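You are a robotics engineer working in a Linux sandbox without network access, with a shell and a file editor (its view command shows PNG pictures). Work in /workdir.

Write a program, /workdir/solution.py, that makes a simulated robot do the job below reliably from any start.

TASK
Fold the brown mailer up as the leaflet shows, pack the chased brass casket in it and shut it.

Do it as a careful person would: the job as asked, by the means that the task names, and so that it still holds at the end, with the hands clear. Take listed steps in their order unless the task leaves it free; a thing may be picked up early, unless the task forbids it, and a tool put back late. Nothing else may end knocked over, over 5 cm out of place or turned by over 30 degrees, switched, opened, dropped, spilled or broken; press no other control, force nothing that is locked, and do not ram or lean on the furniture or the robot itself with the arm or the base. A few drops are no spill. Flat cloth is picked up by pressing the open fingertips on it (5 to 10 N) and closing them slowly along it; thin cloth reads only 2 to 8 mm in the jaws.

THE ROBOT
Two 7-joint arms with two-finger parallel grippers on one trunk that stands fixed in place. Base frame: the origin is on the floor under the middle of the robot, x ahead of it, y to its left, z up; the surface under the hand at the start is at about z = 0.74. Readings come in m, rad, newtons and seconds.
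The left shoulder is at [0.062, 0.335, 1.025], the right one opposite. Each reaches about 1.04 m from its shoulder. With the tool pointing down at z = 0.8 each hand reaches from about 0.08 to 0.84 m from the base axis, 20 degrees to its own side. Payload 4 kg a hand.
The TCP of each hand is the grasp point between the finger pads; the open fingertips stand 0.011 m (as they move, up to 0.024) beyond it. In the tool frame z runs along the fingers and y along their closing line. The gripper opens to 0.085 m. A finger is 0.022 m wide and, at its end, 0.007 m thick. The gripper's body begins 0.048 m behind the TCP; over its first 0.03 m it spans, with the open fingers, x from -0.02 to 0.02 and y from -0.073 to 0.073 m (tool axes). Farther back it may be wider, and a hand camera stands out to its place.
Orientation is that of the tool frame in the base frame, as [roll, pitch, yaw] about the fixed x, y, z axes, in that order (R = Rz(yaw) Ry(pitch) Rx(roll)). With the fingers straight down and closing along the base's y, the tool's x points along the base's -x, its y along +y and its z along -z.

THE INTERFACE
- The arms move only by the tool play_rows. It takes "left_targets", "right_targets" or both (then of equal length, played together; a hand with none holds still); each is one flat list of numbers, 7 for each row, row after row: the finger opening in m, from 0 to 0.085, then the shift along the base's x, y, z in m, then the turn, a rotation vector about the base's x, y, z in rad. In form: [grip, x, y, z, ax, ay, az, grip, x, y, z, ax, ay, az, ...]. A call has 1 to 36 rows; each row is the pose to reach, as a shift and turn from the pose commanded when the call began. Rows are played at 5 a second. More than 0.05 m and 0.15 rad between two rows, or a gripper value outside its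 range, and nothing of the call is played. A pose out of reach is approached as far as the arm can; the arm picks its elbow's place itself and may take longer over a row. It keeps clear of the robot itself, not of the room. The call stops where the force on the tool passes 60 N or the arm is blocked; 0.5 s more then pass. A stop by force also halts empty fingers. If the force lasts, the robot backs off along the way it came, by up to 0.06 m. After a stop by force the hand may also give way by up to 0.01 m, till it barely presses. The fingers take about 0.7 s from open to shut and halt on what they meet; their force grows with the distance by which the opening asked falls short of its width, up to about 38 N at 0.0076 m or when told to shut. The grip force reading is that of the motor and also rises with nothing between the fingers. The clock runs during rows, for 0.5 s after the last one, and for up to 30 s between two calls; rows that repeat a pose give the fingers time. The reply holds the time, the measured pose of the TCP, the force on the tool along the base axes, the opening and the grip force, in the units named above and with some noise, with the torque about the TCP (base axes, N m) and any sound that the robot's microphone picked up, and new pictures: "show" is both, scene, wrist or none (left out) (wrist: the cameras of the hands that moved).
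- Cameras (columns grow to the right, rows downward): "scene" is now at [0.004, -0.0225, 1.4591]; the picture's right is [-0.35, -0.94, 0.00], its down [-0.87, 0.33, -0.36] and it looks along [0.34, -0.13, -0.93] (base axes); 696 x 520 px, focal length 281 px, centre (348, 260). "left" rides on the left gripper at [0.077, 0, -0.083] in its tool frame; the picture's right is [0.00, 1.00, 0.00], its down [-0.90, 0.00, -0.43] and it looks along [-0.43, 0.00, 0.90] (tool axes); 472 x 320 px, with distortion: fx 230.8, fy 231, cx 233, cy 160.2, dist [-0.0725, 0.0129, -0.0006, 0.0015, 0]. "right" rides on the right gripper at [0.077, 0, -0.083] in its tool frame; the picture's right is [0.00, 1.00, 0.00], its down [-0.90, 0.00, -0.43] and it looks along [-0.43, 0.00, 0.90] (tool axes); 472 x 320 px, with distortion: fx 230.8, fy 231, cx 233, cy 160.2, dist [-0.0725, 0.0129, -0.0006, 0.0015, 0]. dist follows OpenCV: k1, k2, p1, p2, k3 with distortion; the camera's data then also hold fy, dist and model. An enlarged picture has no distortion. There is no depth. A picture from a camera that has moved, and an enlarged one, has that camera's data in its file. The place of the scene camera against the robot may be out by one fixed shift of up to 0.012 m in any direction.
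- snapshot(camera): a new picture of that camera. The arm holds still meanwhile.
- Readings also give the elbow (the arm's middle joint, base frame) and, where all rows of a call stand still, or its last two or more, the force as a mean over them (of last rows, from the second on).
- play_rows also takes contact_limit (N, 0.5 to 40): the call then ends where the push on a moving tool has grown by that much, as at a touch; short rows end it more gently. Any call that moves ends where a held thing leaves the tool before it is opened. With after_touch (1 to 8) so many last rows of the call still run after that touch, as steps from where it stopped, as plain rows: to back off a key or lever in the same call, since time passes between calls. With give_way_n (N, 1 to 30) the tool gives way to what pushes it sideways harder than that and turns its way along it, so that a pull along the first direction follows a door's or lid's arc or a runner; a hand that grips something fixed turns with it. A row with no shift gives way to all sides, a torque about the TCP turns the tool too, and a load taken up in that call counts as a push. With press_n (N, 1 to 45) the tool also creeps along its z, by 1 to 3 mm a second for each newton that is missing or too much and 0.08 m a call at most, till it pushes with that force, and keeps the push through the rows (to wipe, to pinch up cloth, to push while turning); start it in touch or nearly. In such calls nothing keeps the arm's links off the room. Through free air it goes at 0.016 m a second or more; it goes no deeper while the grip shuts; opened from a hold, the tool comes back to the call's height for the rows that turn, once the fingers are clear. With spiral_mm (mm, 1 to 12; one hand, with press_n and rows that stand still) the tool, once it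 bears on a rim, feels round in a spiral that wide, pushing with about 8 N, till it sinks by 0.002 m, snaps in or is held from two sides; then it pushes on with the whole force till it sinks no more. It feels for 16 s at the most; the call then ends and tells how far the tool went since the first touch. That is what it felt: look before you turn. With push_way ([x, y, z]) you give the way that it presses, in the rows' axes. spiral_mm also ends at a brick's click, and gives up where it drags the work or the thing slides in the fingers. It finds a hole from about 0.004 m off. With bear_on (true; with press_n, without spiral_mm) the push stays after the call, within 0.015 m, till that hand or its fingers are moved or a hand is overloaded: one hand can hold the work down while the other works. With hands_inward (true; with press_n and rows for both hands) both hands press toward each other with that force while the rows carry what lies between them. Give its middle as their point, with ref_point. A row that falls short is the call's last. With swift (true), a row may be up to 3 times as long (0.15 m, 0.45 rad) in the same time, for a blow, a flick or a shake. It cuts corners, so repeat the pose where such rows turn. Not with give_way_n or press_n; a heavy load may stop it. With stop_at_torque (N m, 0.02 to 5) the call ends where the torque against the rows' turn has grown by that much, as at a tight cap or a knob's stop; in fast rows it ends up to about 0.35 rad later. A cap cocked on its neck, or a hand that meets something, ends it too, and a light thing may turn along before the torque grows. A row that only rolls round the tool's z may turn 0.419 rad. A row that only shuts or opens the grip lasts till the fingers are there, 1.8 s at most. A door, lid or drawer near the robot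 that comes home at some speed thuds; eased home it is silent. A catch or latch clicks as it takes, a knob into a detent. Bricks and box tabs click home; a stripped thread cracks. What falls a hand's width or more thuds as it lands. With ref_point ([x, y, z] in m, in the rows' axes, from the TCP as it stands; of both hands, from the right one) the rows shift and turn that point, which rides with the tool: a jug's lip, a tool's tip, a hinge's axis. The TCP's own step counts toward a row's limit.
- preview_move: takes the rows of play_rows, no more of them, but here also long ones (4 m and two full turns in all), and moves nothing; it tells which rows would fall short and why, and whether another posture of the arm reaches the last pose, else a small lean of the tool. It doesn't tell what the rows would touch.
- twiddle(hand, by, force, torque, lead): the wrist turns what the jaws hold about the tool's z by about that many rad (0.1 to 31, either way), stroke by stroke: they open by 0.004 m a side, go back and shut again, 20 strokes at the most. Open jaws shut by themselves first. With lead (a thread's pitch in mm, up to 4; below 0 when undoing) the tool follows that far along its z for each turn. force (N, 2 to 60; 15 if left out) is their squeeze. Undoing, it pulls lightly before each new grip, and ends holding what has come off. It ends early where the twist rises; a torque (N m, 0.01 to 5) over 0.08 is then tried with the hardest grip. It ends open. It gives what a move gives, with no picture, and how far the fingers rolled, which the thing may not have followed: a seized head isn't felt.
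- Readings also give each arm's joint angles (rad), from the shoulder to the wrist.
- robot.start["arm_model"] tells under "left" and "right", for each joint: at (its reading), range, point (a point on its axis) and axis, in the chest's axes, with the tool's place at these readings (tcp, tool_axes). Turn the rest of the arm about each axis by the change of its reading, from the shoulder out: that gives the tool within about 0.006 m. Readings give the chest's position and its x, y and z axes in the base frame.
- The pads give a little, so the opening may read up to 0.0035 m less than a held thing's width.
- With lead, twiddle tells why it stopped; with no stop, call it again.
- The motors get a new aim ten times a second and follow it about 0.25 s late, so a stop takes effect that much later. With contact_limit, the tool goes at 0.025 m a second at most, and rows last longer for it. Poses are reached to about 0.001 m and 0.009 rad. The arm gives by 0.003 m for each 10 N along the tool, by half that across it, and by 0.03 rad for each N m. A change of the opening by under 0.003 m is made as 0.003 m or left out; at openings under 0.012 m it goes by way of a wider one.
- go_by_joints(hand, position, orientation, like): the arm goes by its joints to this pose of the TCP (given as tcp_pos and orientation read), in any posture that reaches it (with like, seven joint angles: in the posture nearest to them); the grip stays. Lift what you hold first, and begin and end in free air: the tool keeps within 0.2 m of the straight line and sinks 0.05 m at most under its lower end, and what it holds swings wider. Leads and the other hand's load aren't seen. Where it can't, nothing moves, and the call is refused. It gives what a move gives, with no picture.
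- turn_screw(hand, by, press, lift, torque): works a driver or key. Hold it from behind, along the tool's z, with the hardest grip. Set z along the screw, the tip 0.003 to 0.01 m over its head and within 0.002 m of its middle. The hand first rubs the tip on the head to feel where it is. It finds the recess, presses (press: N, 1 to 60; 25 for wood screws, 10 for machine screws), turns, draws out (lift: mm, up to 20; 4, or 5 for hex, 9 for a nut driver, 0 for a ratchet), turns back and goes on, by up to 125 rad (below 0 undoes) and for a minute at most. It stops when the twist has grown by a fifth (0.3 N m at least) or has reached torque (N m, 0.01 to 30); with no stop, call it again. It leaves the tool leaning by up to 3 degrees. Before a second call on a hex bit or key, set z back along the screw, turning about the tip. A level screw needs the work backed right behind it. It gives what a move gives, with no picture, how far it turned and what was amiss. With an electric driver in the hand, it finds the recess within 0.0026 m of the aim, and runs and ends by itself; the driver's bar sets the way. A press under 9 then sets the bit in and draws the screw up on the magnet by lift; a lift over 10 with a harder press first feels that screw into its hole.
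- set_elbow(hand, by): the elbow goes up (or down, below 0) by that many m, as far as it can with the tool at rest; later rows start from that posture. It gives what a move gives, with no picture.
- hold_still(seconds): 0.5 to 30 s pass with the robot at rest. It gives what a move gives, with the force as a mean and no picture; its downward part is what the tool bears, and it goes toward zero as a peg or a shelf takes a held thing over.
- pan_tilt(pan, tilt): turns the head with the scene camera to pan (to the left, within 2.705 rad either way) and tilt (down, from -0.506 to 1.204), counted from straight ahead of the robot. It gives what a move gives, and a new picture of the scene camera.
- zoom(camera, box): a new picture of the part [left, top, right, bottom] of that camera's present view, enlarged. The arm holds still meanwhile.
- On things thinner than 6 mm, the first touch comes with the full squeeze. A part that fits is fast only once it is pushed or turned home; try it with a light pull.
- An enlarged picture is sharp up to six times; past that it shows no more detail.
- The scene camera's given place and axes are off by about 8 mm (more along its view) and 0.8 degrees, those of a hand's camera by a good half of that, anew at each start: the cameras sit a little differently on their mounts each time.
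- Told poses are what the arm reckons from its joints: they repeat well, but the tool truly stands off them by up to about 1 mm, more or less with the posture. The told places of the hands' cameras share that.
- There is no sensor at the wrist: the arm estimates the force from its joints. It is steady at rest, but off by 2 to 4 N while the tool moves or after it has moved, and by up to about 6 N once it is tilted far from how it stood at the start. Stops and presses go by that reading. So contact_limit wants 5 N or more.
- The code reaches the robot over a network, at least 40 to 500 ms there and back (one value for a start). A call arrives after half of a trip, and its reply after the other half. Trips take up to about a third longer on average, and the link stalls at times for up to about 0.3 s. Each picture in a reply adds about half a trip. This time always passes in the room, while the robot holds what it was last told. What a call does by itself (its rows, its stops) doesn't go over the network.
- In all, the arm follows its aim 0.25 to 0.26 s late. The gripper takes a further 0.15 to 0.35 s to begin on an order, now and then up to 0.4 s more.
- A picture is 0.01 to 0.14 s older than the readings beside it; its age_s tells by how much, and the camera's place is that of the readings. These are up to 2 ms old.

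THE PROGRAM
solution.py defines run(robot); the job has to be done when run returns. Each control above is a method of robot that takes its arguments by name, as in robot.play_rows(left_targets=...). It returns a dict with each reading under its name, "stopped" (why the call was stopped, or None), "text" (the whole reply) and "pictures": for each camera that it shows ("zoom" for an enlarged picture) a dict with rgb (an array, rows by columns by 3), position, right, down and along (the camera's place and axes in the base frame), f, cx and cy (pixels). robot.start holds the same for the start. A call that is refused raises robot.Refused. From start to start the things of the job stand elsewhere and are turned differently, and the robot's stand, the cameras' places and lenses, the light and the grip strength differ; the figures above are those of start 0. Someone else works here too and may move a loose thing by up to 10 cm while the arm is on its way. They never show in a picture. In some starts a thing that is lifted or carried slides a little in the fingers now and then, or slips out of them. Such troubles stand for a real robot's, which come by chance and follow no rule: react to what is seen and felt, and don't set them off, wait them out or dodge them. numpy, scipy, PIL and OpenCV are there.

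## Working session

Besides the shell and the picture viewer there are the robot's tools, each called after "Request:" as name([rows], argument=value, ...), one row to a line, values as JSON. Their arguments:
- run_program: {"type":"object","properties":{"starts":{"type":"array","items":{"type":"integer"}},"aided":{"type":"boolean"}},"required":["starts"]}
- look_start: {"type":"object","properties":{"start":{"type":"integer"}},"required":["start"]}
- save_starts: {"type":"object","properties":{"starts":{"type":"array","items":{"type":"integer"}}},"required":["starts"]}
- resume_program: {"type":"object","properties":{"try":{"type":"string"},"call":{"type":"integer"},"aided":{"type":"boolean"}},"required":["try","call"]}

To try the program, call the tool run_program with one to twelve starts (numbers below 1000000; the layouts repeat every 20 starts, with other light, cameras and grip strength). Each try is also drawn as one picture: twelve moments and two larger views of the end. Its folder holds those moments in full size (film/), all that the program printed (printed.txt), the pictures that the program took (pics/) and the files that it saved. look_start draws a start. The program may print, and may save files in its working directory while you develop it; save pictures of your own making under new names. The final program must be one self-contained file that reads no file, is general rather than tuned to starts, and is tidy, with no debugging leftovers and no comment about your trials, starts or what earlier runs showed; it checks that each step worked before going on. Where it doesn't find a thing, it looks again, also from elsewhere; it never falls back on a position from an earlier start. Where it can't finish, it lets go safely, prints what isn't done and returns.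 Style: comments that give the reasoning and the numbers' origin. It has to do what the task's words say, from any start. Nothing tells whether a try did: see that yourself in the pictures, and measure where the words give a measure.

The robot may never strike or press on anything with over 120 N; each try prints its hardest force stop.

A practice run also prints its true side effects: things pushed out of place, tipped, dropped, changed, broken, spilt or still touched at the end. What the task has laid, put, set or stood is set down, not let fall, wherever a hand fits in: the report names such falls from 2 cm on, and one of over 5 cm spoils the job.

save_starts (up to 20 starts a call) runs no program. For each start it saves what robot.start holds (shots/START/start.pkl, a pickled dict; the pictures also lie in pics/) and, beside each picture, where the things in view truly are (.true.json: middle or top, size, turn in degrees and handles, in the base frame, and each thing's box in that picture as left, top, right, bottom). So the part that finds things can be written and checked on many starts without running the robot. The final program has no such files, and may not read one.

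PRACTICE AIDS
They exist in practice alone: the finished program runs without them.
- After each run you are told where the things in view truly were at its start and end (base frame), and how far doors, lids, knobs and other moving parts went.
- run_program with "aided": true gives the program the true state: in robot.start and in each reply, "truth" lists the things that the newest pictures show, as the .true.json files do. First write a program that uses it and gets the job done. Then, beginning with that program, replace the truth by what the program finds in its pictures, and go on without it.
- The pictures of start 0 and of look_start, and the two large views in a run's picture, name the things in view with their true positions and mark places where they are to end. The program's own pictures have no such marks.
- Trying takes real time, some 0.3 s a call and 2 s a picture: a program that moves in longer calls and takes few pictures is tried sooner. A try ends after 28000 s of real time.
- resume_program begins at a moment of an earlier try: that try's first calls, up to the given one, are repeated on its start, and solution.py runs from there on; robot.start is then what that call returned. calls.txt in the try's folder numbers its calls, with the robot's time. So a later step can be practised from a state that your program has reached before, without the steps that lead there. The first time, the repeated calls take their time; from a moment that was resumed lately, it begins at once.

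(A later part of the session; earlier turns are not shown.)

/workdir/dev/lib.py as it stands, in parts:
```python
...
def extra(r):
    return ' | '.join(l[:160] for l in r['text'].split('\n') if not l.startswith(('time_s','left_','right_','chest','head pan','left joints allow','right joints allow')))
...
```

Request:
run_program(starts=[101,106,107,108,109,110,111,113,115,118])

```text
start 101: the program ran to its end; ended at 790 s after 359 calls; force stops 0; side effects: none; picture: runs/060_start101/film.png
truly, at the start (base frame, m): brown mailer middle [0.393, -0.074, 0.741], turned -107.0 degrees; chased brass casket middle [0.472, 0.204, 0.756], turned 112.0 degrees; brown mailer inside top [0.397, -0.075, 0.743], turned -107.0 degrees; brown mailer right lid wing middle [0.519, -0.221, 0.741], turned to 0.0 degrees (shut 90.0, open 0.0); brown mailer right back ear middle [0.437, -0.207, 0.741], turned to 0.0 degrees (shut 90.0, open 0.0); brown mailer right wall top middle [0.347, -0.221, 0.741], turned to 0.0 degrees (shut 90.0, open 0.0); brown mailer right outer wall middle [0.357, -0.19, 0.741], turned to -0.0 degrees (shut 90.0, open 0.0); brown mailer right inner wall middle [0.338, -0.251, 0.741], turned to 0.0 degrees (shut 90.0, open 0.0); brown mailer lid middle [0.549, -0.123, 0.741], turned to -0.0 degrees (shut 90.0, open 0.0); brown mailer back wall middle [0.472, -0.099, 0.741], turned to -0.0 degrees (shut 90.0, open 0.0); brown mailer left inner wall middle [0.448, 0.103, 0.741], turned to 0.0 degrees (shut 90.0, open 0.0); brown mailer tuck flap middle [0.623, -0.146, 0.741], turned to -0.0 degrees (shut 90.0, open 0.0); brown mailer left wall top middle [0.439, 0.073, 0.741], turned to 0.0 degrees (shut 90.0, open 0.0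); brown mailer left outer wall middle [0.43, 0.042, 0.741], turned to -0.0 degrees (shut 90.0, open 0.0); brown mailer left front ear middle [0.35, 0.059, 0.741], turned to -0.0 degrees (shut 90.0, open 0.0); brown mailer right front ear middle [0.282, -0.158, 0.741], turned to -0.0 degrees (shut 90.0, open 0.0)
truly, at the end (base frame, m): brown mailer middle [0.477, -0.141, 0.741], turned -85.0 degrees; chased brass casket middle [0.473, -0.142, 0.759], turned 95.0 degrees; brown mailer inside top [0.481, -0.141, 0.743], turned -85.0 degrees; brown mailer left wall top middle [0.469, -0.051, 0.798], turned to 93.7 degrees (shut 90.0, open 0.0); brown mailer right wall top middle [0.486, -0.231, 0.798], turned to 92.9 degrees (shut 90.0, open 0.0); brown mailer left outer wall middle [0.469, -0.048, 0.77], turned to 89.5 degrees (shut 90.0, open 0.0); brown mailer right front ear middle [0.455, -0.234, 0.769], turned to 89.5 degrees (shut 90.0, open 0.0); brown mailer right outer wall middle [0.486, -0.234, 0.77], turned to 89.5 degrees (shut 90.0, open 0.0); brown mailer left inner wall middle [0.47, -0.055, 0.77], turned to 85.6 degrees (shut 90.0, open 0.0); brown mailer left front ear middle [0.439, -0.054, 0.769], turned to 89.5 degrees (shut 90.0, open 0.0); brown mailer right inner wall middle [0.485, -0.227, 0.77], turned to 86.4 degrees (shut 90.0, open 0.0); brown mailer left back ear middle [0.499, -0.049, 0.768], turned to 89.5 degrees (shut 90.0, open 0.0); brown mailer left lid wing middle [0.471, -0.064, 0.776], turned to 101.7 degrees (shut 90.0, open 0.0); brown mailer right lid wing middle [0.485, -0.219, 0.776], turned to 101.6 degrees (shut 90.0, open 0.0); brown mailer right back ear middle [0.515, -0.228, 0.768], turned to 89.5 degrees (shut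 90.0, open 0.0); brown mailer lid middle [0.478, -0.141, 0.796], turned to 91.5 degrees (shut 90.0, open 0.0)
truly, parts that move: brown mailer right lid wing turns from 90 (shut) to 0 (open) degrees: 0 at the start, -1.6 to 172 on the way, 101.6 at the end; brown mailer right back ear turns from 90 (shut) to 0 (open) degrees: 0 at the start, -18.7 to 141.2 on the way, 89.5 at the end; brown mailer right wall top turns from 90 (shut) to 0 (open) degrees: 0 at the start, 0 to 98.5 on the way, 92.9 at the end; brown mailer right outer wall turns from 90 (shut) to 0 (open) degrees: -0 at the start, -0 to 90.4 on the way, 89.5 at the end; brown mailer right inner wall turns from 90 (shut) to 0 (open) degrees: 0 at the start, -1.5 to 109.4 on the way, 86.4 at the end; brown mailer lid turns from 90 (shut) to 0 (open) degrees: -0 at the start, -65.4 to 91.5 on the way, 91.5 at the end; brown mailer back wall turns from 90 (shut) to 0 (open) degrees: -0 at the start, -1 to 143.1 on the way, 91 at the end; brown mailer left inner wall turns from 90 (shut) to 0 (open) degrees: 0 at the start, 0 to 109.1 on the way, 85.6 at the end
The mailer is folded, packed and shut.

start 106: the program ran to its end; ended at 770 s after 338 calls; force stops 0; side effects: none; picture: runs/060_start106/film.png
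truly, at the start (base frame, m): brown mailer middle [0.4, -0.114, 0.741], turned -117.0 degrees; chased brass casket middle [0.464, 0.247, 0.756], turned 113.0 degrees; brown mailer inside top [0.403, -0.116, 0.743], turned -117.0 degrees; brown mailer right lid wing middle [0.501, -0.279, 0.741], turned to 0.0 degrees (shut 90.0, open 0.0); brown mailer lid middle [0.546, -0.187, 0.741], turned to -0.0 degrees (shut 90.0, open 0.0); brown mailer back wall middle [0.474, -0.151, 0.741], turned to -0.0 degrees (shut 90.0, open 0.0); brown mailer right back ear middle [0.422, -0.252, 0.741], turned to 0.0 degrees (shut 90.0, open 0.0); brown mailer tuck flap middle [0.615, -0.221, 0.741], turned to -0.0 degrees (shut 90.0, open 0.0); brown mailer left inner wall middle [0.482, 0.052, 0.741], turned to 0.0 degrees (shut 90.0, open 0.0); brown mailer right outer wall middle [0.345, -0.223, 0.741], turned to -0.0 degrees (shut 90.0, open 0.0); brown mailer left lid wing middle [0.593, -0.095, 0.741], turned to 0.0 degrees (shut 90.0, open 0.0); brown mailer left wall top middle [0.468, 0.024, 0.741], turned to 0.0 degrees (shut 90.0, open 0.0); brown mailer right wall top middle [0.331, -0.252, 0.741], turned to 0.0 degrees (shut 90.0, open 0.0); brown mailer left back ear middle [0.523, -0.049, 0.741], turned to 0.0 degrees (shut 90.0, open 0.0); brown mailer right inner wall middle [0.317, -0.28, 0.741], turned to 0.0 degrees (shut 90.0, open 0.0); brown mailer left outer wall middle [0.454, -0.005, 0.741], turned to -0.0 degrees (shut 90.0, open 0.0)
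truly, at the end (base frame, m): brown mailer middle [0.473, -0.142, 0.741], turned -84.0 degrees; chased brass casket middle [0.466, -0.142, 0.759], turned 95.0 degrees; brown mailer inside top [0.477, -0.142, 0.743], turned -84.0 degrees; brown mailer left wall top middle [0.464, -0.053, 0.798], turned to 94.0 degrees (shut 90.0, open 0.0); brown mailer right wall top middle [0.481, -0.232, 0.798], turned to 93.7 degrees (shut 90.0, open 0.0); brown mailer left outer wall middle [0.464, -0.049, 0.77], turned to 89.5 degrees (shut 90.0, open 0.0); brown mailer right outer wall middle [0.482, -0.236, 0.77], turned to 89.5 degrees (shut 90.0, open 0.0); brown mailer left inner wall middle [0.465, -0.056, 0.77], turned to 85.3 degrees (shut 90.0, open 0.0); brown mailer left front ear middle [0.434, -0.056, 0.769], turned to 89.5 degrees (shut 90.0, open 0.0); brown mailer left back ear middle [0.494, -0.05, 0.768], turned to 89.5 degrees (shut 90.0, open 0.0); brown mailer left lid wing middle [0.466, -0.065, 0.776], turned to 101.7 degrees (shut 90.0, open 0.0); brown mailer right inner wall middle [0.481, -0.228, 0.77], turned to 85.5 degrees (shut 90.0, open 0.0); brown mailer right lid wing middle [0.481, -0.22, 0.776], turned to 101.7 degrees (shut 90.0, open 0.0); brown mailer lid middle [0.473, -0.142, 0.796], turned to 91.5 degrees (shut 90.0, open 0.0); brown mailer front wall middle [0.419, -0.148, 0.77], turned to 89.4 degrees (shut 90.0, open 0.0); brown mailer tuck flap middle [0.422, -0.147, 0.769], turned to 88.0 degrees (shut 90.0, open 0.0)
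truly, parts that move: brown mailer right lid wing turns from 90 (shut) to 0 (open) degrees: 0 at the start, -1.3 to 172 on the way, 101.7 at the end; brown mailer lid turns from 90 (shut) to 0 (open) degrees: -0 at the start, -59 to 91.5 on the way, 91.5 at the end; brown mailer back wall turns from 90 (shut) to 0 (open) degrees: -0 at the start, -1 to 141.6 on the way, 91 at the end; brown mailer right back ear turns from 90 (shut) to 0 (open) degrees: 0 at the start, -14.2 to 141.2 on the way, 89.5 at the end; brown mailer tuck flap turns from 90 (shut) to 0 (open) degrees: -0 at the start, -0 to 106.4 on the way, 88 at the end; brown mailer left inner wall turns from 90 (shut) to 0 (open) degrees: 0 at the start, 0 to 104.2 on the way, 85.3 at the end; brown mailer right outer wall turns from 90 (shut) to 0 (open) degrees: -0 at the start, -0 to 90.3 on the way, 89.5 at the end; brown mailer left lid wing turns from 90 (shut) to 0 (open) degrees: 0 at the start, -0.7 to 172 on the way, 101.7 at the end
The mailer is folded, packed and shut.

start 107: the program ran to its end; ended at 745 s after 342 calls; force stops 0; side effects: none; picture: runs/060_start107/film.png
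truly, at the start (base frame, m): brown mailer middle [0.389, -0.129, 0.741], turned -99.0 degrees; chased brass casket middle [0.429, 0.223, 0.756], turned 130.0 degrees; brown mailer inside top [0.393, -0.13, 0.743], turned -99.0 degrees; brown mailer left inner wall middle [0.417, 0.054, 0.741], turned to 0.0 degrees (shut 90.0, open 0.0); brown mailer left wall top middle [0.412, 0.023, 0.741], turned to 0.0 degrees (shut 90.0, open 0.0); brown mailer right back ear middle [0.452, -0.254, 0.741], turned to 0.0 degrees (shut 90.0, open 0.0); brown mailer left back ear middle [0.486, -0.03, 0.741], turned to 0.0 degrees (shut 90.0, open 0.0); brown mailer right lid wing middle [0.535, -0.256, 0.741], turned to 0.0 degrees (shut 90.0, open 0.0); brown mailer left outer wall middle [0.408, -0.009, 0.741], turned to -0.0 degrees (shut 90.0, open 0.0); brown mailer right outer wall middle [0.37, -0.25, 0.741], turned to -0.0 degrees (shut 90.0, open 0.0); brown mailer left lid wing middle [0.567, -0.053, 0.741], turned to 0.0 degrees (shut 90.0, open 0.0); brown mailer back wall middle [0.471, -0.142, 0.741], turned to -0.0 degrees (shut 90.0, open 0.0); brown mailer right wall top middle [0.365, -0.281, 0.741], turned to 0.0 degrees (shut 90.0, open 0.0); brown mailer lid middle [0.55, -0.154, 0.741], turned to -0.0 degrees (shut 90.0, open 0.0); brown mailer right inner wall middle [0.36, -0.312, 0.741], turned to 0.0 degrees (shut 90.0, open 0.0); brown mailer left front ear middle [0.326, -0.005, 0.741], turned to -0.0 degrees (shut 90.0, open 0.0)
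truly, at the end (base frame, m): brown mailer middle [0.472, -0.135, 0.741], turned -87.0 degrees; chased brass casket middle [0.466, -0.135, 0.759], turned 93.0 degrees; brown mailer inside top [0.476, -0.135, 0.743], turned -87.0 degrees; brown mailer right wall top middle [0.477, -0.225, 0.798], turned to 92.9 degrees (shut 90.0, open 0.0); brown mailer left wall top middle [0.467, -0.045, 0.798], turned to 93.5 degrees (shut 90.0, open 0.0); brown mailer right outer wall middle [0.477, -0.229, 0.77], turned to 89.5 degrees (shut 90.0, open 0.0); brown mailer left outer wall middle [0.466, -0.042, 0.77], turned to 89.5 degrees (shut 90.0, open 0.0); brown mailer right inner wall middle [0.477, -0.222, 0.77], turned to 86.4 degrees (shut 90.0, open 0.0); brown mailer left front ear middle [0.436, -0.047, 0.769], turned to 89.5 degrees (shut 90.0, open 0.0); brown mailer left inner wall middle [0.467, -0.049, 0.77], turned to 85.7 degrees (shut 90.0, open 0.0); brown mailer right lid wing middle [0.477, -0.213, 0.776], turned to 101.6 degrees (shut 90.0, open 0.0); brown mailer left lid wing middle [0.468, -0.058, 0.776], turned to 101.7 degrees (shut 90.0, open 0.0); brown mailer left back ear middle [0.496, -0.044, 0.768], turned to 89.5 degrees (shut 90.0, open 0.0); brown mailer lid middle [0.472, -0.135, 0.796], turned to 91.5 degrees (shut 90.0, open 0.0); brown mailer front wall middle [0.418, -0.139, 0.77], turned to 89.4 degrees (shut 90.0, open 0.0); brown mailer tuck flap middle [0.421, -0.138, 0.769], turned to 88.0 degrees (shut 90.0, open 0.0)
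truly, parts that move: brown mailer left inner wall turns from 90 (shut) to 0 (open) degrees: 0 at the start, -1.5 to 108.5 on the way, 85.7 at the end; brown mailer left wall top turns from 90 (shut) to 0 (open) degrees: 0 at the start, 0 to 99.5 on the way, 93.5 at the end; brown mailer right back ear turns from 90 (shut) to 0 (open) degrees: 0 at the start, -13.8 to 145 on the way, 89.5 at the end; brown mailer left back ear turns from 90 (shut) to 0 (open) degrees: 0 at the start, -13.8 to 142.9 on the way, 89.5 at the end; brown mailer right lid wing turns from 90 (shut) to 0 (open) degrees: 0 at the start, -1.5 to 172 on the way, 101.6 at the end; brown mailer left outer wall turns from 90 (shut) to 0 (open) degrees: -0 at the start, -0 to 90.5 on the way, 89.5 at the end; brown mailer right outer wall turns from 90 (shut) to 0 (open) degrees: -0 at the start, -0 to 90.4 on the way, 89.5 at the end; brown mailer left lid wing turns from 90 (shut) to 0 (open) degrees: 0 at the start, -1.1 to 172 on the way, 101.7 at the end
The mailer is folded, packed and shut.

start 108: the program ran to its end; ended at 755 s after 337 calls; force stops 0; side effects: none; picture: runs/060_start108/film.png
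truly, at the start (base frame, m): brown mailer middle [0.346, -0.039, 0.741], turned -82.0 degrees; chased brass casket middle [0.355, 0.221, 0.756], turned -42.0 degrees; brown mailer inside top [0.35, -0.038, 0.743], turned -82.0 degrees; brown mailer left lid wing middle [0.494, 0.086, 0.741], turned to 0.0 degrees (shut 90.0, open 0.0); brown mailer left back ear middle [0.411, 0.085, 0.741], turned to 0.0 degrees (shut 90.0, open 0.0); brown mailer right back ear middle [0.442, -0.14, 0.741], turned to 0.0 degrees (shut 90.0, open 0.0); brown mailer right lid wing middle [0.523, -0.118, 0.741], turned to 0.0 degrees (shut 90.0, open 0.0); brown mailer left inner wall middle [0.32, 0.145, 0.741], turned to 0.0 degrees (shut 90.0, open 0.0); brown mailer back wall middle [0.428, -0.027, 0.741], turned to -0.0 degrees (shut 90.0, open 0.0); brown mailer right outer wall middle [0.363, -0.16, 0.741], turned to -0.0 degrees (shut 90.0, open 0.0); brown mailer left wall top middle [0.325, 0.114, 0.741], turned to 0.0 degrees (shut 90.0, open 0.0); brown mailer right wall top middle [0.368, -0.191, 0.741], turned to 0.0 degrees (shut 90.0, open 0.0); brown mailer lid middle [0.508, -0.016, 0.741], turned to -0.0 degrees (shut 90.0, open 0.0); brown mailer left outer wall middle [0.329, 0.082, 0.741], turned to -0.0 degrees (shut 90.0, open 0.0); brown mailer right inner wall middle [0.372, -0.222, 0.741], turned to 0.0 degrees (shut 90.0, open 0.0); leaflet middle [0.733, 0.029, 0.873], turned -69.0 degrees
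truly, at the end (base frame, m): brown mailer middle [0.471, -0.138, 0.741], turned -84.0 degrees; chased brass casket middle [0.463, -0.138, 0.759], turned -84.0 degrees; brown mailer inside top [0.475, -0.137, 0.743], turned -84.0 degrees; brown mailer left wall top middle [0.461, -0.048, 0.798], turned to 93.8 degrees (shut 90.0, open 0.0); brown mailer right wall top middle [0.481, -0.228, 0.798], turned to 92.9 degrees (shut 90.0, open 0.0); brown mailer left outer wall middle [0.46, -0.045, 0.77], turned to 89.5 degrees (shut 90.0, open 0.0); brown mailer right outer wall middle [0.481, -0.231, 0.77], turned to 89.5 degrees (shut 90.0, open 0.0); brown mailer left inner wall middle [0.461, -0.052, 0.77], turned to 85.5 degrees (shut 90.0, open 0.0); brown mailer right inner wall middle [0.48, -0.224, 0.77], turned to 86.4 degrees (shut 90.0, open 0.0); brown mailer left back ear middle [0.49, -0.045, 0.768], turned to 89.5 degrees (shut 90.0, open 0.0); brown mailer left front ear middle [0.43, -0.052, 0.769], turned to 89.5 degrees (shut 90.0, open 0.0); brown mailer left lid wing middle [0.463, -0.061, 0.776], turned to 101.7 degrees (shut 90.0, open 0.0); brown mailer right lid wing middle [0.48, -0.215, 0.776], turned to 101.6 degrees (shut 90.0, open 0.0); brown mailer right back ear middle [0.51, -0.224, 0.768], turned to 89.5 degrees (shut 90.0, open 0.0); brown mailer lid middle [0.471, -0.138, 0.796], turned to 91.5 degrees (shut 90.0, open 0.0); brown mailer front wall middle [0.417, -0.144, 0.77], turned to 89.4 degrees (shut 90.0, open 0.0)
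truly, parts that move: brown mailer left lid wing turns from 90 (shut) to 0 (open) degrees: 0 at the start, -1.2 to 172 on the way, 101.7 at the end; brown mailer left back ear turns from 90 (shut) to 0 (open) degrees: 0 at the start, -17.6 to 142.8 on the way, 89.5 at the end; brown mailer right back ear turns from 90 (shut) to 0 (open) degrees: 0 at the start, -17.6 to 143.8 on the way, 89.5 at the end; brown mailer right lid wing turns from 90 (shut) to 0 (open) degrees: 0 at the start, -1.7 to 172 on the way, 101.6 at the end; brown mailer left inner wall turns from 90 (shut) to 0 (open) degrees: 0 at the start, -1.5 to 107.6 on the way, 85.5 at the end; brown mailer back wall turns from 90 (shut) to 0 (open) degrees: -0 at the start, -1.4 to 142.7 on the way, 91 at the end; brown mailer right outer wall turns from 90 (shut) to 0 (open) degrees: -0 at the start, -0 to 90.4 on the way, 89.5 at the end; brown mailer left wall top turns from 90 (shut) to 0 (open) degrees: 0 at the start, 0 to 99.5 on the way, 93.8 at the end
The mailer is folded, packed and shut.

start 109: the program ran to its end; ended at 732 s after 348 calls; force stops 0; side effects: none; picture: runs/060_start109/film.png
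truly, at the start (base frame, m): brown mailer middle [0.422, -0.143, 0.741], turned -120.0 degrees; chased brass casket middle [0.473, 0.155, 0.756], turned 142.0 degrees; brown mailer inside top [0.425, -0.145, 0.743], turned -120.0 degrees; brown mailer lid middle [0.564, -0.224, 0.741], turned to -0.0 degrees (shut 90.0, open 0.0); brown mailer right lid wing middle [0.513, -0.314, 0.741], turned to 0.0 degrees (shut 90.0, open 0.0); brown mailer tuck flap middle [0.63, -0.263, 0.741], turned to -0.0 degrees (shut 90.0, open 0.0); brown mailer back wall middle [0.494, -0.184, 0.741], turned to -0.0 degrees (shut 90.0, open 0.0); brown mailer right back ear middle [0.436, -0.282, 0.741], turned to 0.0 degrees (shut 90.0, open 0.0); brown mailer left lid wing middle [0.615, -0.136, 0.741], turned to 0.0 degrees (shut 90.0, open 0.0); leaflet middle [0.816, -0.189, 0.873], turned -77.0 degrees; brown mailer left back ear middle [0.549, -0.085, 0.741], turned to 0.0 degrees (shut 90.0, open 0.0); brown mailer right outer wall middle [0.361, -0.249, 0.741], turned to -0.0 degrees (shut 90.0, open 0.0); brown mailer right wall top middle [0.345, -0.276, 0.741], turned to 0.0 degrees (shut 90.0, open 0.0); brown mailer left inner wall middle [0.514, 0.018, 0.741], turned to 0.0 degrees (shut 90.0, open 0.0); brown mailer right inner wall middle [0.33, -0.303, 0.741], turned to 0.0 degrees (shut 90.0, open 0.0); brown mailer left wall top middle [0.499, -0.01, 0.741], turned to 0.0 degrees (shut 90.0, open 0.0)
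truly, at the end (base frame, m): brown mailer middle [0.468, -0.171, 0.741], turned -88.0 degrees; chased brass casket middle [0.461, -0.172, 0.759], turned 92.0 degrees; brown mailer inside top [0.472, -0.171, 0.743], turned -88.0 degrees; brown mailer left wall top middle [0.465, -0.081, 0.798], turned to 93.8 degrees (shut 90.0, open 0.0); brown mailer right wall top middle [0.472, -0.262, 0.798], turned to 92.7 degrees (shut 90.0, open 0.0); brown mailer left outer wall middle [0.465, -0.078, 0.77], turned to 89.5 degrees (shut 90.0, open 0.0); brown mailer right outer wall middle [0.472, -0.265, 0.77], turned to 89.5 degrees (shut 90.0, open 0.0); brown mailer left front ear middle [0.434, -0.083, 0.769], turned to 89.5 degrees (shut 90.0, open 0.0); brown mailer left inner wall middle [0.465, -0.085, 0.77], turned to 85.5 degrees (shut 90.0, open 0.0); brown mailer right inner wall middle [0.472, -0.258, 0.77], turned to 86.5 degrees (shut 90.0, open 0.0); brown mailer left lid wing middle [0.466, -0.094, 0.776], turned to 101.5 degrees (shut 90.0, open 0.0); brown mailer left back ear middle [0.495, -0.08, 0.768], turned to 89.5 degrees (shut 90.0, open 0.0); brown mailer right lid wing middle [0.472, -0.249, 0.776], turned to 101.5 degrees (shut 90.0, open 0.0); brown mailer lid middle [0.469, -0.171, 0.796], turned to 91.5 degrees (shut 90.0, open 0.0); brown mailer front wall middle [0.414, -0.174, 0.77], turned to 89.4 degrees (shut 90.0, open 0.0); brown mailer tuck flap middle [0.417, -0.174, 0.769], turned to 88.0 degrees (shut 90.0, open 0.0)
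truly, parts that move: brown mailer lid turns from 90 (shut) to 0 (open) degrees: -0 at the start, -59.1 to 91.5 on the way, 91.5 at the end; brown mailer right lid wing turns from 90 (shut) to 0 (open) degrees: 0 at the start, -1.5 to 172 on the way, 101.5 at the end; brown mailer tuck flap turns from 90 (shut) to 0 (open) degrees: -0 at the start, -0.2 to 103.8 on the way, 88 at the end; brown mailer back wall turns from 90 (shut) to 0 (open) degrees: -0 at the start, -1.1 to 143 on the way, 91 at the end; brown mailer right back ear turns from 90 (shut) to 0 (open) degrees: 0 at the start, -18.5 to 139.6 on the way, 89.5 at the end; brown mailer left lid wing turns from 90 (shut) to 0 (open) degrees: 0 at the start, -1.6 to 172 on the way, 101.5 at the end; brown mailer left back ear turns from 90 (shut) to 0 (open) degrees: 0 at the start, -18.5 to 142.3 on the way, 89.5 at the end; brown mailer right outer wall turns from 90 (shut) to 0 (open) degrees: -0 at the start, -0 to 90.4 on the way, 89.5 at the end
The mailer is folded, packed and shut.

start 110: the program ran to its end; ended at 742 s after 339 calls; force stops 0; side effects: none; picture: runs/060_start110/film.png
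truly, at the start (base frame, m): brown mailer middle [0.433, -0.209, 0.741], turned -65.0 degrees; chased brass casket middle [0.509, 0.154, 0.756], turned -97.0 degrees; brown mailer inside top [0.436, -0.207, 0.743], turned -65.0 degrees; brown mailer left lid wing middle [0.537, -0.046, 0.741], turned to 0.0 degrees (shut 90.0, open 0.0); brown mailer right outer wall middle [0.485, -0.319, 0.741], turned to -0.0 degrees (shut 90.0, open 0.0); brown mailer left back ear middle [0.458, -0.071, 0.741], turned to 0.0 degrees (shut 90.0, open 0.0); brown mailer right front ear middle [0.408, -0.346, 0.741], turned to -0.0 degrees (shut 90.0, open 0.0); brown mailer right wall top middle [0.498, -0.348, 0.741], turned to 0.0 degrees (shut 90.0, open 0.0); brown mailer right inner wall middle [0.511, -0.376, 0.741], turned to 0.0 degrees (shut 90.0, open 0.0); brown mailer front wall middle [0.358, -0.244, 0.741], turned to 0.0 degrees (shut 90.0, open 0.0); brown mailer right back ear middle [0.554, -0.277, 0.741], turned to 0.0 degrees (shut 90.0, open 0.0); brown mailer left inner wall middle [0.354, -0.041, 0.741], turned to 0.0 degrees (shut 90.0, open 0.0); brown mailer back wall middle [0.507, -0.173, 0.741], turned to -0.0 degrees (shut 90.0, open 0.0); brown mailer left wall top middle [0.367, -0.069, 0.741], turned to 0.0 degrees (shut 90.0, open 0.0); brown mailer tuck flap middle [0.65, -0.106, 0.741], turned to -0.0 degrees (shut 90.0, open 0.0); brown mailer lid middle [0.581, -0.139, 0.741], turned to -0.0 degrees (shut 90.0, open 0.0)
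truly, at the end (base frame, m): brown mailer middle [0.471, -0.17, 0.741], turned -82.0 degrees; chased brass casket middle [0.464, -0.169, 0.759], turned -82.0 degrees; brown mailer inside top [0.474, -0.17, 0.743], turned -82.0 degrees; brown mailer left wall top middle [0.458, -0.081, 0.798], turned to 93.2 degrees (shut 90.0, open 0.0); brown mailer right wall top middle [0.483, -0.26, 0.798], turned to 93.2 degrees (shut 90.0, open 0.0); brown mailer left outer wall middle [0.458, -0.078, 0.77], turned to 89.5 degrees (shut 90.0, open 0.0); brown mailer right outer wall middle [0.483, -0.263, 0.77], turned to 89.5 degrees (shut 90.0, open 0.0); brown mailer left back ear middle [0.488, -0.077, 0.768], turned to 89.5 degrees (shut 90.0, open 0.0); brown mailer left inner wall middle [0.459, -0.085, 0.77], turned to 86.1 degrees (shut 90.0, open 0.0); brown mailer right inner wall middle [0.482, -0.256, 0.77], turned to 86.1 degrees (shut 90.0, open 0.0); brown mailer left lid wing middle [0.461, -0.093, 0.776], turned to 101.6 degrees (shut 90.0, open 0.0); brown mailer right lid wing middle [0.482, -0.247, 0.776], turned to 101.6 degrees (shut 90.0, open 0.0); brown mailer left front ear middle [0.428, -0.085, 0.769], turned to 89.5 degrees (shut 90.0, open 0.0); brown mailer right back ear middle [0.512, -0.256, 0.768], turned to 89.5 degrees (shut 90.0, open 0.0); brown mailer lid middle [0.471, -0.17, 0.796], turned to 91.5 degrees (shut 90.0, open 0.0); brown mailer front wall middle [0.417, -0.178, 0.77], turned to 89.4 degrees (shut 90.0, open 0.0)
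truly, parts that move: brown mailer left lid wing turns from 90 (shut) to 0 (open) degrees: 0 at the start, -1.4 to 172 on the way, 101.6 at the end; brown mailer right outer wall turns from 90 (shut) to 0 (open) degrees: -0 at the start, -0 to 90.3 on the way, 89.5 at the end; brown mailer left back ear turns from 90 (shut) to 0 (open) degrees: 0 at the start, -17.7 to 142.2 on the way, 89.5 at the end; brown mailer right front ear turns from 90 (shut) to 0 (open) degrees: -0 at the start, -27.4 to 146.4 on the way, 89.5 at the end; brown mailer right wall top turns from 90 (shut) to 0 (open) degrees: 0 at the start, 0 to 98.5 on the way, 93.2 at the end; brown mailer right inner wall turns from 90 (shut) to 0 (open) degrees: 0 at the start, -1.5 to 109.7 on the way, 86.1 at the end; brown mailer front wall turns from 90 (shut) to 0 (open) degrees: 0 at the start, 0 to 146.1 on the way, 89.4 at the end; brown mailer right back ear turns from 90 (shut) to 0 (open) degrees: 0 at the start, -17.7 to 142 on the way, 89.5 at the end
The mailer is folded, packed and shut.

start 111: the program ran to its end; ended at 717 s after 328 calls; force stops 0; side effects: none; picture: runs/060_start111/film.png
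truly, at the start (base frame, m): brown mailer middle [0.425, -0.164, 0.741], turned -101.0 degrees; chased brass casket middle [0.441, 0.222, 0.756], turned 111.0 degrees; brown mailer inside top [0.429, -0.165, 0.743], turned -101.0 degrees; brown mailer right back ear middle [0.484, -0.29, 0.741], turned to 0.0 degrees (shut 90.0, open 0.0); brown mailer right wall top middle [0.396, -0.315, 0.741], turned to 0.0 degrees (shut 90.0, open 0.0); brown mailer right outer wall middle [0.402, -0.284, 0.741], turned to -0.0 degrees (shut 90.0, open 0.0); brown mailer right inner wall middle [0.391, -0.346, 0.741], turned to 0.0 degrees (shut 90.0, open 0.0); brown mailer left inner wall middle [0.459, 0.018, 0.741], turned to 0.0 degrees (shut 90.0, open 0.0); brown mailer right lid wing middle [0.567, -0.295, 0.741], turned to 0.0 degrees (shut 90.0, open 0.0); brown mailer left wall top middle [0.454, -0.013, 0.741], turned to 0.0 degrees (shut 90.0, open 0.0); brown mailer right front ear middle [0.324, -0.26, 0.741], turned to -0.0 degrees (shut 90.0, open 0.0); brown mailer back wall middle [0.506, -0.179, 0.741], turned to -0.0 degrees (shut 90.0, open 0.0); brown mailer left outer wall middle [0.448, -0.044, 0.741], turned to -0.0 degrees (shut 90.0, open 0.0); brown mailer left front ear middle [0.366, -0.037, 0.741], turned to -0.0 degrees (shut 90.0, open 0.0); brown mailer lid middle [0.586, -0.194, 0.741], turned to -0.0 degrees (shut 90.0, open 0.0); brown mailer front wall middle [0.344, -0.149, 0.741], turned to 0.0 degrees (shut 90.0, open 0.0)
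truly, at the end (base frame, m): brown mailer middle [0.473, -0.132, 0.741], turned -84.0 degrees; chased brass casket middle [0.467, -0.133, 0.759], turned 96.0 degrees; brown mailer inside top [0.477, -0.132, 0.743], turned -84.0 degrees; brown mailer right wall top middle [0.482, -0.222, 0.798], turned to 92.8 degrees (shut 90.0, open 0.0); brown mailer left wall top middle [0.464, -0.042, 0.798], turned to 93.4 degrees (shut 90.0, open 0.0); brown mailer right front ear middle [0.452, -0.225, 0.769], turned to 89.5 degrees (shut 90.0, open 0.0); brown mailer right outer wall middle [0.483, -0.225, 0.77], turned to 89.5 degrees (shut 90.0, open 0.0); brown mailer left outer wall middle [0.464, -0.039, 0.77], turned to 89.5 degrees (shut 90.0, open 0.0); brown mailer right inner wall middle [0.482, -0.218, 0.77], turned to 86.4 degrees (shut 90.0, open 0.0); brown mailer left inner wall middle [0.465, -0.046, 0.77], turned to 85.9 degrees (shut 90.0, open 0.0); brown mailer right lid wing middle [0.482, -0.21, 0.776], turned to 101.5 degrees (shut 90.0, open 0.0); brown mailer left front ear middle [0.434, -0.046, 0.769], turned to 89.5 degrees (shut 90.0, open 0.0); brown mailer left back ear middle [0.494, -0.04, 0.768], turned to 89.5 degrees (shut 90.0, open 0.0); brown mailer left lid wing middle [0.466, -0.055, 0.776], turned to 101.5 degrees (shut 90.0, open 0.0); brown mailer right back ear middle [0.512, -0.219, 0.768], turned to 89.5 degrees (shut 90.0, open 0.0); brown mailer lid middle [0.474, -0.132, 0.796], turned to 91.5 degrees (shut 90.0, open 0.0)
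truly, parts that move: brown mailer right back ear turns from 90 (shut) to 0 (open) degrees: 0 at the start, -22.4 to 144.1 on the way, 89.5 at the end; brown mailer right wall top turns from 90 (shut) to 0 (open) degrees: 0 at the start, 0 to 98.1 on the way, 92.8 at the end; brown mailer right outer wall turns from 90 (shut) to 0 (open) degrees: -0 at the start, -0 to 90.4 on the way, 89.5 at the end; brown mailer right inner wall turns from 90 (shut) to 0 (open) degrees: 0 at the start, -1.5 to 107.5 on the way, 86.4 at the end; brown mailer left inner wall turns from 90 (shut) to 0 (open) degrees: 0 at the start, -0.4 to 107.4 on the way, 85.9 at the end; brown mailer right lid wing turns from 90 (shut) to 0 (open) degrees: 0 at the start, -1.6 to 172 on the way, 101.5 at the end; brown mailer left wall top turns from 90 (shut) to 0 (open) degrees: 0 at the start, 0 to 99.5 on the way, 93.4 at the end; brown mailer right front ear turns from 90 (shut) to 0 (open) degrees: -0 at the start, -23.4 to 147.3 on the way, 89.5 at the end
The mailer is folded, packed and shut.

start 113: the program ran to its end; ended at 855 s after 336 calls; force stops 0; side effects: none; picture: runs/060_start113/film.png
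truly, at the start (base frame, m): brown mailer middle [0.444, -0.134, 0.741], turned -101.0 degrees; chased brass casket middle [0.419, 0.208, 0.756], turned 87.0 degrees; brown mailer inside top [0.448, -0.134, 0.743], turned -101.0 degrees; brown mailer right back ear middle [0.501, -0.261, 0.741], turned to 0.0 degrees (shut 90.0, open 0.0); brown mailer right outer wall middle [0.42, -0.253, 0.741], turned to -0.0 degrees (shut 90.0, open 0.0); brown mailer left inner wall middle [0.48, 0.048, 0.741], turned to 0.0 degrees (shut 90.0, open 0.0); brown mailer right wall top middle [0.414, -0.285, 0.741], turned to 0.0 degrees (shut 90.0, open 0.0); brown mailer right inner wall middle [0.408, -0.315, 0.741], turned to 0.0 degrees (shut 90.0, open 0.0); brown mailer left wall top middle [0.474, 0.017, 0.741], turned to 0.0 degrees (shut 90.0, open 0.0); brown mailer right lid wing middle [0.585, -0.267, 0.741], turned to 0.0 degrees (shut 90.0, open 0.0); brown mailer left outer wall middle [0.468, -0.014, 0.741], turned to -0.0 degrees (shut 90.0, open 0.0); brown mailer left front ear middle [0.386, -0.006, 0.741], turned to -0.0 degrees (shut 90.0, open 0.0); brown mailer back wall middle [0.525, -0.15, 0.741], turned to -0.0 degrees (shut 90.0, open 0.0); brown mailer right front ear middle [0.342, -0.229, 0.741], turned to -0.0 degrees (shut 90.0, open 0.0); brown mailer lid middle [0.604, -0.166, 0.741], turned to -0.0 degrees (shut 90.0, open 0.0); brown mailer left back ear middle [0.545, -0.038, 0.741], turned to 0.0 degrees (shut 90.0, open 0.0)
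truly, at the end (base frame, m): brown mailer middle [0.469, -0.14, 0.741], turned -85.0 degrees; chased brass casket middle [0.462, -0.14, 0.759], turned 94.0 degrees; brown mailer inside top [0.473, -0.14, 0.743], turned -85.0 degrees; brown mailer left wall top middle [0.462, -0.05, 0.798], turned to 93.3 degrees (shut 90.0, open 0.0); brown mailer right wall top middle [0.477, -0.23, 0.798], turned to 93.1 degrees (shut 90.0, open 0.0); brown mailer left outer wall middle [0.461, -0.047, 0.77], turned to 89.5 degrees (shut 90.0, open 0.0); brown mailer right front ear middle [0.446, -0.232, 0.769], turned to 89.5 degrees (shut 90.0, open 0.0); brown mailer right outer wall middle [0.477, -0.233, 0.77], turned to 89.5 degrees (shut 90.0, open 0.0); brown mailer left inner wall middle [0.462, -0.054, 0.77], turned to 86.0 degrees (shut 90.0, open 0.0); brown mailer left front ear middle [0.431, -0.053, 0.769], turned to 89.5 degrees (shut 90.0, open 0.0); brown mailer right inner wall middle [0.476, -0.226, 0.77], turned to 86.2 degrees (shut 90.0, open 0.0); brown mailer left lid wing middle [0.463, -0.063, 0.776], turned to 101.9 degrees (shut 90.0, open 0.0); brown mailer left back ear middle [0.491, -0.048, 0.768], turned to 89.5 degrees (shut 90.0, open 0.0); brown mailer right lid wing middle [0.476, -0.217, 0.776], turned to 101.9 degrees (shut 90.0, open 0.0); brown mailer right back ear middle [0.506, -0.227, 0.768], turned to 89.5 degrees (shut 90.0, open 0.0); brown mailer lid middle [0.47, -0.14, 0.796], turned to 91.5 degrees (shut 90.0, open 0.0)
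truly, parts that move: brown mailer right back ear turns from 90 (shut) to 0 (open) degrees: 0 at the start, -18.9 to 141.1 on the way, 89.5 at the end; brown mailer right outer wall turns from 90 (shut) to 0 (open) degrees: -0 at the start, -0 to 90.4 on the way, 89.5 at the end; brown mailer left inner wall turns from 90 (shut) to 0 (open) degrees: 0 at the start, -1.2 to 106.2 on the way, 86 at the end; brown mailer right wall top turns from 90 (shut) to 0 (open) degrees: 0 at the start, 0 to 98.7 on the way, 93.1 at the end; brown mailer right inner wall turns from 90 (shut) to 0 (open) degrees: 0 at the start, -1.5 to 109.1 on the way, 86.2 at the end; brown mailer left wall top turns from 90 (shut) to 0 (open) degrees: 0 at the start, 0 to 99.5 on the way, 93.3 at the end; brown mailer right lid wing turns from 90 (shut) to 0 (open) degrees: 0 at the start, -1.5 to 172 on the way, 101.9 at the end; brown mailer left outer wall turns from 90 (shut) to 0 (open) degrees: -0 at the start, -0 to 90.5 on the way, 89.5 at the end
The mailer is folded, packed and shut.

start 115: the program ran to its end; ended at 797 s after 367 calls; force stops 0; side effects: none; picture: runs/060_start115/film.png
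truly, at the start (base frame, m): brown mailer middle [0.328, -0.224, 0.741], turned -61.0 degrees; chased brass casket middle [0.402, 0.182, 0.756], turned 173.0 degrees; brown mailer inside top [0.332, -0.222, 0.743], turned -61.0 degrees; brown mailer left lid wing middle [0.422, -0.054, 0.741], turned to 0.0 degrees (shut 90.0, open 0.0); brown mailer left back ear middle [0.344, -0.085, 0.741], turned to 0.0 degrees (shut 90.0, open 0.0); brown mailer left wall top middle [0.253, -0.089, 0.741], turned to 0.0 degrees (shut 90.0, open 0.0); brown mailer left inner wall middle [0.238, -0.062, 0.741], turned to 0.0 degrees (shut 90.0, open 0.0); brown mailer left outer wall middle [0.269, -0.117, 0.741], turned to -0.0 degrees (shut 90.0, open 0.0); brown mailer lid middle [0.471, -0.144, 0.741], turned to -0.0 degrees (shut 90.0, open 0.0); brown mailer back wall middle [0.4, -0.184, 0.741], turned to -0.0 degrees (shut 90.0, open 0.0); brown mailer tuck flap middle [0.538, -0.107, 0.741], turned to -0.0 degrees (shut 90.0, open 0.0); brown mailer right inner wall middle [0.418, -0.386, 0.741], turned to 0.0 degrees (shut 90.0, open 0.0); brown mailer right wall top middle [0.403, -0.358, 0.741], turned to 0.0 degrees (shut 90.0, open 0.0); brown mailer left front ear middle [0.202, -0.164, 0.741], turned to -0.0 degrees (shut 90.0, open 0.0); brown mailer right outer wall middle [0.387, -0.33, 0.741], turned to -0.0 degrees (shut 90.0, open 0.0); brown mailer right back ear middle [0.454, -0.284, 0.741], turned to 0.0 degrees (shut 90.0, open 0.0)
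truly, at the end (base frame, m): brown mailer middle [0.47, -0.12, 0.741], turned -79.0 degrees; chased brass casket middle [0.466, -0.118, 0.759], turned 101.0 degrees; brown mailer inside top [0.474, -0.119, 0.743], turned -79.0 degrees; brown mailer left wall top middle [0.453, -0.031, 0.798], turned to 93.3 degrees (shut 90.0, open 0.0); brown mailer right wall top middle [0.487, -0.208, 0.798], turned to 92.9 degrees (shut 90.0, open 0.0); brown mailer right front ear middle [0.457, -0.214, 0.769], turned to 89.5 degrees (shut 90.0, open 0.0); brown mailer left outer wall middle [0.453, -0.028, 0.77], turned to 89.5 degrees (shut 90.0, open 0.0); brown mailer right outer wall middle [0.488, -0.211, 0.77], turned to 89.5 degrees (shut 90.0, open 0.0); brown mailer left back ear middle [0.483, -0.025, 0.768], turned to 89.5 degrees (shut 90.0, open 0.0); brown mailer right inner wall middle [0.487, -0.204, 0.77], turned to 86.4 degrees (shut 90.0, open 0.0); brown mailer left inner wall middle [0.454, -0.035, 0.77], turned to 85.9 degrees (shut 90.0, open 0.0); brown mailer right lid wing middle [0.486, -0.196, 0.776], turned to 101.6 degrees (shut 90.0, open 0.0); brown mailer left lid wing middle [0.456, -0.043, 0.776], turned to 101.5 degrees (shut 90.0, open 0.0); brown mailer left front ear middle [0.423, -0.037, 0.769], turned to 89.5 degrees (shut 90.0, open 0.0); brown mailer right back ear middle [0.517, -0.202, 0.768], turned to 89.5 degrees (shut 90.0, open 0.0); brown mailer lid middle [0.471, -0.119, 0.796], turned to 91.5 degrees (shut 90.0, open 0.0)
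truly, parts that move: brown mailer left lid wing turns from 90 (shut) to 0 (open) degrees: 0 at the start, -1.5 to 172 on the way, 101.5 at the end; brown mailer left back ear turns from 90 (shut) to 0 (open) degrees: 0 at the start, -23.2 to 137.6 on the way, 89.5 at the end; brown mailer left wall top turns from 90 (shut) to 0 (open) degrees: 0 at the start, 0 to 99.3 on the way, 93.3 at the end; brown mailer left inner wall turns from 90 (shut) to 0 (open) degrees: 0 at the start, -1.4 to 106.9 on the way, 85.9 at the end; brown mailer left outer wall turns from 90 (shut) to 0 (open) degrees: -0 at the start, -0 to 90.5 on the way, 89.5 at the end; brown mailer lid turns from 90 (shut) to 0 (open) degrees: -0 at the start, -67.1 to 91.5 on the way, 91.5 at the end; brown mailer back wall turns from 90 (shut) to 0 (open) degrees: -0 at the start, -1 to 144.7 on the way, 91 at the end; brown mailer tuck flap turns from 90 (shut) to 0 (open) degrees: -0 at the start, -0 to 101.4 on the way, 88 at the end
The mailer is folded, packed and shut.

start 118: the program ran to its end; ended at 703 s after 315 calls; force stops 0; side effects: none; picture: runs/060_start118/film.png
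truly, at the start (base frame, m): brown mailer middle [0.434, -0.125, 0.741], turned -94.0 degrees; chased brass casket middle [0.466, 0.178, 0.756], turned 32.0 degrees; brown mailer inside top [0.438, -0.126, 0.743], turned -94.0 degrees; brown mailer left inner wall middle [0.447, 0.059, 0.741], turned to 0.0 degrees (shut 90.0, open 0.0); brown mailer left wall top middle [0.445, 0.028, 0.741], turned to 0.0 degrees (shut 90.0, open 0.0); brown mailer left outer wall middle [0.443, -0.004, 0.741], turned to -0.0 degrees (shut 90.0, open 0.0); brown mailer left back ear middle [0.523, -0.018, 0.741], turned to 0.0 degrees (shut 90.0, open 0.0); brown mailer right inner wall middle [0.422, -0.31, 0.741], turned to 0.0 degrees (shut 90.0, open 0.0); brown mailer right wall top middle [0.424, -0.279, 0.741], turned to 0.0 degrees (shut 90.0, open 0.0); brown mailer right outer wall middle [0.426, -0.247, 0.741], turned to -0.0 degrees (shut 90.0, open 0.0); brown mailer right back ear middle [0.507, -0.244, 0.741], turned to 0.0 degrees (shut 90.0, open 0.0); brown mailer right front ear middle [0.346, -0.233, 0.741], turned to -0.0 degrees (shut 90.0, open 0.0); brown mailer left lid wing middle [0.605, -0.034, 0.741], turned to 0.0 degrees (shut 90.0, open 0.0); brown mailer left front ear middle [0.361, -0.006, 0.741], turned to -0.0 degrees (shut 90.0, open 0.0); brown mailer right lid wing middle [0.591, -0.239, 0.741], turned to 0.0 degrees (shut 90.0, open 0.0); brown mailer back wall middle [0.517, -0.131, 0.741], turned to -0.0 degrees (shut 90.0, open 0.0)
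truly, at the end (base frame, m): brown mailer middle [0.465, -0.136, 0.741], turned -86.0 degrees; chased brass casket middle [0.466, 0.178, 0.756], turned 32.0 degrees; brown mailer inside top [0.469, -0.136, 0.743], turned -86.0 degrees; brown mailer right lid wing middle [0.533, -0.21, 0.855], turned to 101.7 degrees (shut 90.0, open 0.0); brown mailer right wall top middle [0.472, -0.226, 0.798], turned to 92.7 degrees (shut 90.0, open 0.0); brown mailer right outer wall middle [0.472, -0.23, 0.77], turned to 89.5 degrees (shut 90.0, open 0.0); brown mailer right inner wall middle [0.471, -0.223, 0.77], turned to 86.5 degrees (shut 90.0, open 0.0); brown mailer left lid wing middle [0.522, -0.055, 0.855], turned to 101.7 degrees (shut 90.0, open 0.0); brown mailer right back ear middle [0.502, -0.224, 0.768], turned to 89.5 degrees (shut 90.0, open 0.0); brown mailer left wall top middle [0.459, -0.046, 0.798], turned to 94.0 degrees (shut 90.0, open 0.0); brown mailer tuck flap middle [0.559, -0.13, 0.911], turned to 57.5 degrees (shut 90.0, open 0.0); brown mailer left outer wall middle [0.459, -0.043, 0.77], turned to 89.5 degrees (shut 90.0, open 0.0); brown mailer left front ear middle [0.429, -0.049, 0.769], turned to 89.5 degrees (shut 90.0, open 0.0); brown mailer left inner wall middle [0.459, -0.05, 0.77], turned to 85.3 degrees (shut 90.0, open 0.0); brown mailer left back ear middle [0.489, -0.044, 0.768], turned to 89.5 degrees (shut 90.0, open 0.0); brown mailer lid middle [0.545, -0.131, 0.844], turned to -30.5 degrees (shut 90.0, open 0.0)
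truly, parts that move: brown mailer left inner wall turns from 90 (shut) to 0 (open) degrees: 0 at the start, -1.5 to 107.8 on the way, 85.3 at the end; brown mailer left wall top turns from 90 (shut) to 0 (open) degrees: 0 at the start, 0 to 99.5 on the way, 94 at the end; brown mailer left outer wall turns from 90 (shut) to 0 (open) degrees: -0 at the start, -0 to 90.5 on the way, 89.5 at the end; brown mailer left back ear turns from 90 (shut) to 0 (open) degrees: 0 at the start, -16.3 to 141.8 on the way, 89.5 at the end; brown mailer right inner wall turns from 90 (shut) to 0 (open) degrees: 0 at the start, -1.5 to 108.8 on the way, 86.5 at the end; brown mailer right wall top turns from 90 (shut) to 0 (open) degrees: 0 at the start, 0 to 98.4 on the way, 92.7 at the end; brown mailer right outer wall turns from 90 (shut) to 0 (open) degrees: -0 at the start, -0 to 90.4 on the way, 89.5 at the end; brown mailer right back ear turns from 90 (shut) to 0 (open) degrees: 0 at the start, -16.3 to 142.3 on the way, 89.5 at the end
Could not fold the tuck flap: it does not stay as it should.
Not done: fold the tuck flap; pack the casket; bring the lid down; shut the lid
```

```bash
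cd /workdir
for r in runs/060_*; do echo -n "${r:14}:$(grep -c go_by_joints $r/calls.txt) "; done; echo; python3 - <<'E'
from PIL import Image, ImageDraw
import glob
r='/workdir/runs/060_start118'
Z=[c for c in (l.split() for l in open(r+'/calls.txt')) if c[3]=='zoom']; P=sorted(glob.glob(r+'/pics/*_zoom.png'))
print([c[0] for c in Z[-16:]])
M=Image.new('RGB',(3*470,2*350))
for j,k in enumerate((-9,-8,-7,-3,-2,-1)):
    im=Image.open(P[k]).convert('RGB'); im.thumbnail((470,350)); ImageDraw.Draw(im).text((3,3),f'call {Z[k][0]}',fill='yellow'); M.paste(im,(j%3*470,j//3*350))
M.save('/workdir/pics/extra.png')
E
grep -h " tuck " runs/05[578]_*/log.txt | grep -o "TF=[-+0-9]*" | tr '\n' ' '
```

```text
101:6 106:4 107:4 108:4 109:4 110:4 111:4 113:4 115:8 118:4 
['234', '246', '247', '248', '265', '266', '267', '277', '278', '279', '292', '293', '294', '307', '308', '309']
TF=53+1 TF=53-1 TF=53-3 TF=54+0 TF=54-4 TF=53+3 TF=54-3 TF=54-3 TF=54-3 TF=53-2 TF=53+1 TF=53+1 TF=54+2 TF=54+3 TF=53-2 TF=54+1 TF=53-2 TF=54-0 TF=54+1 
```

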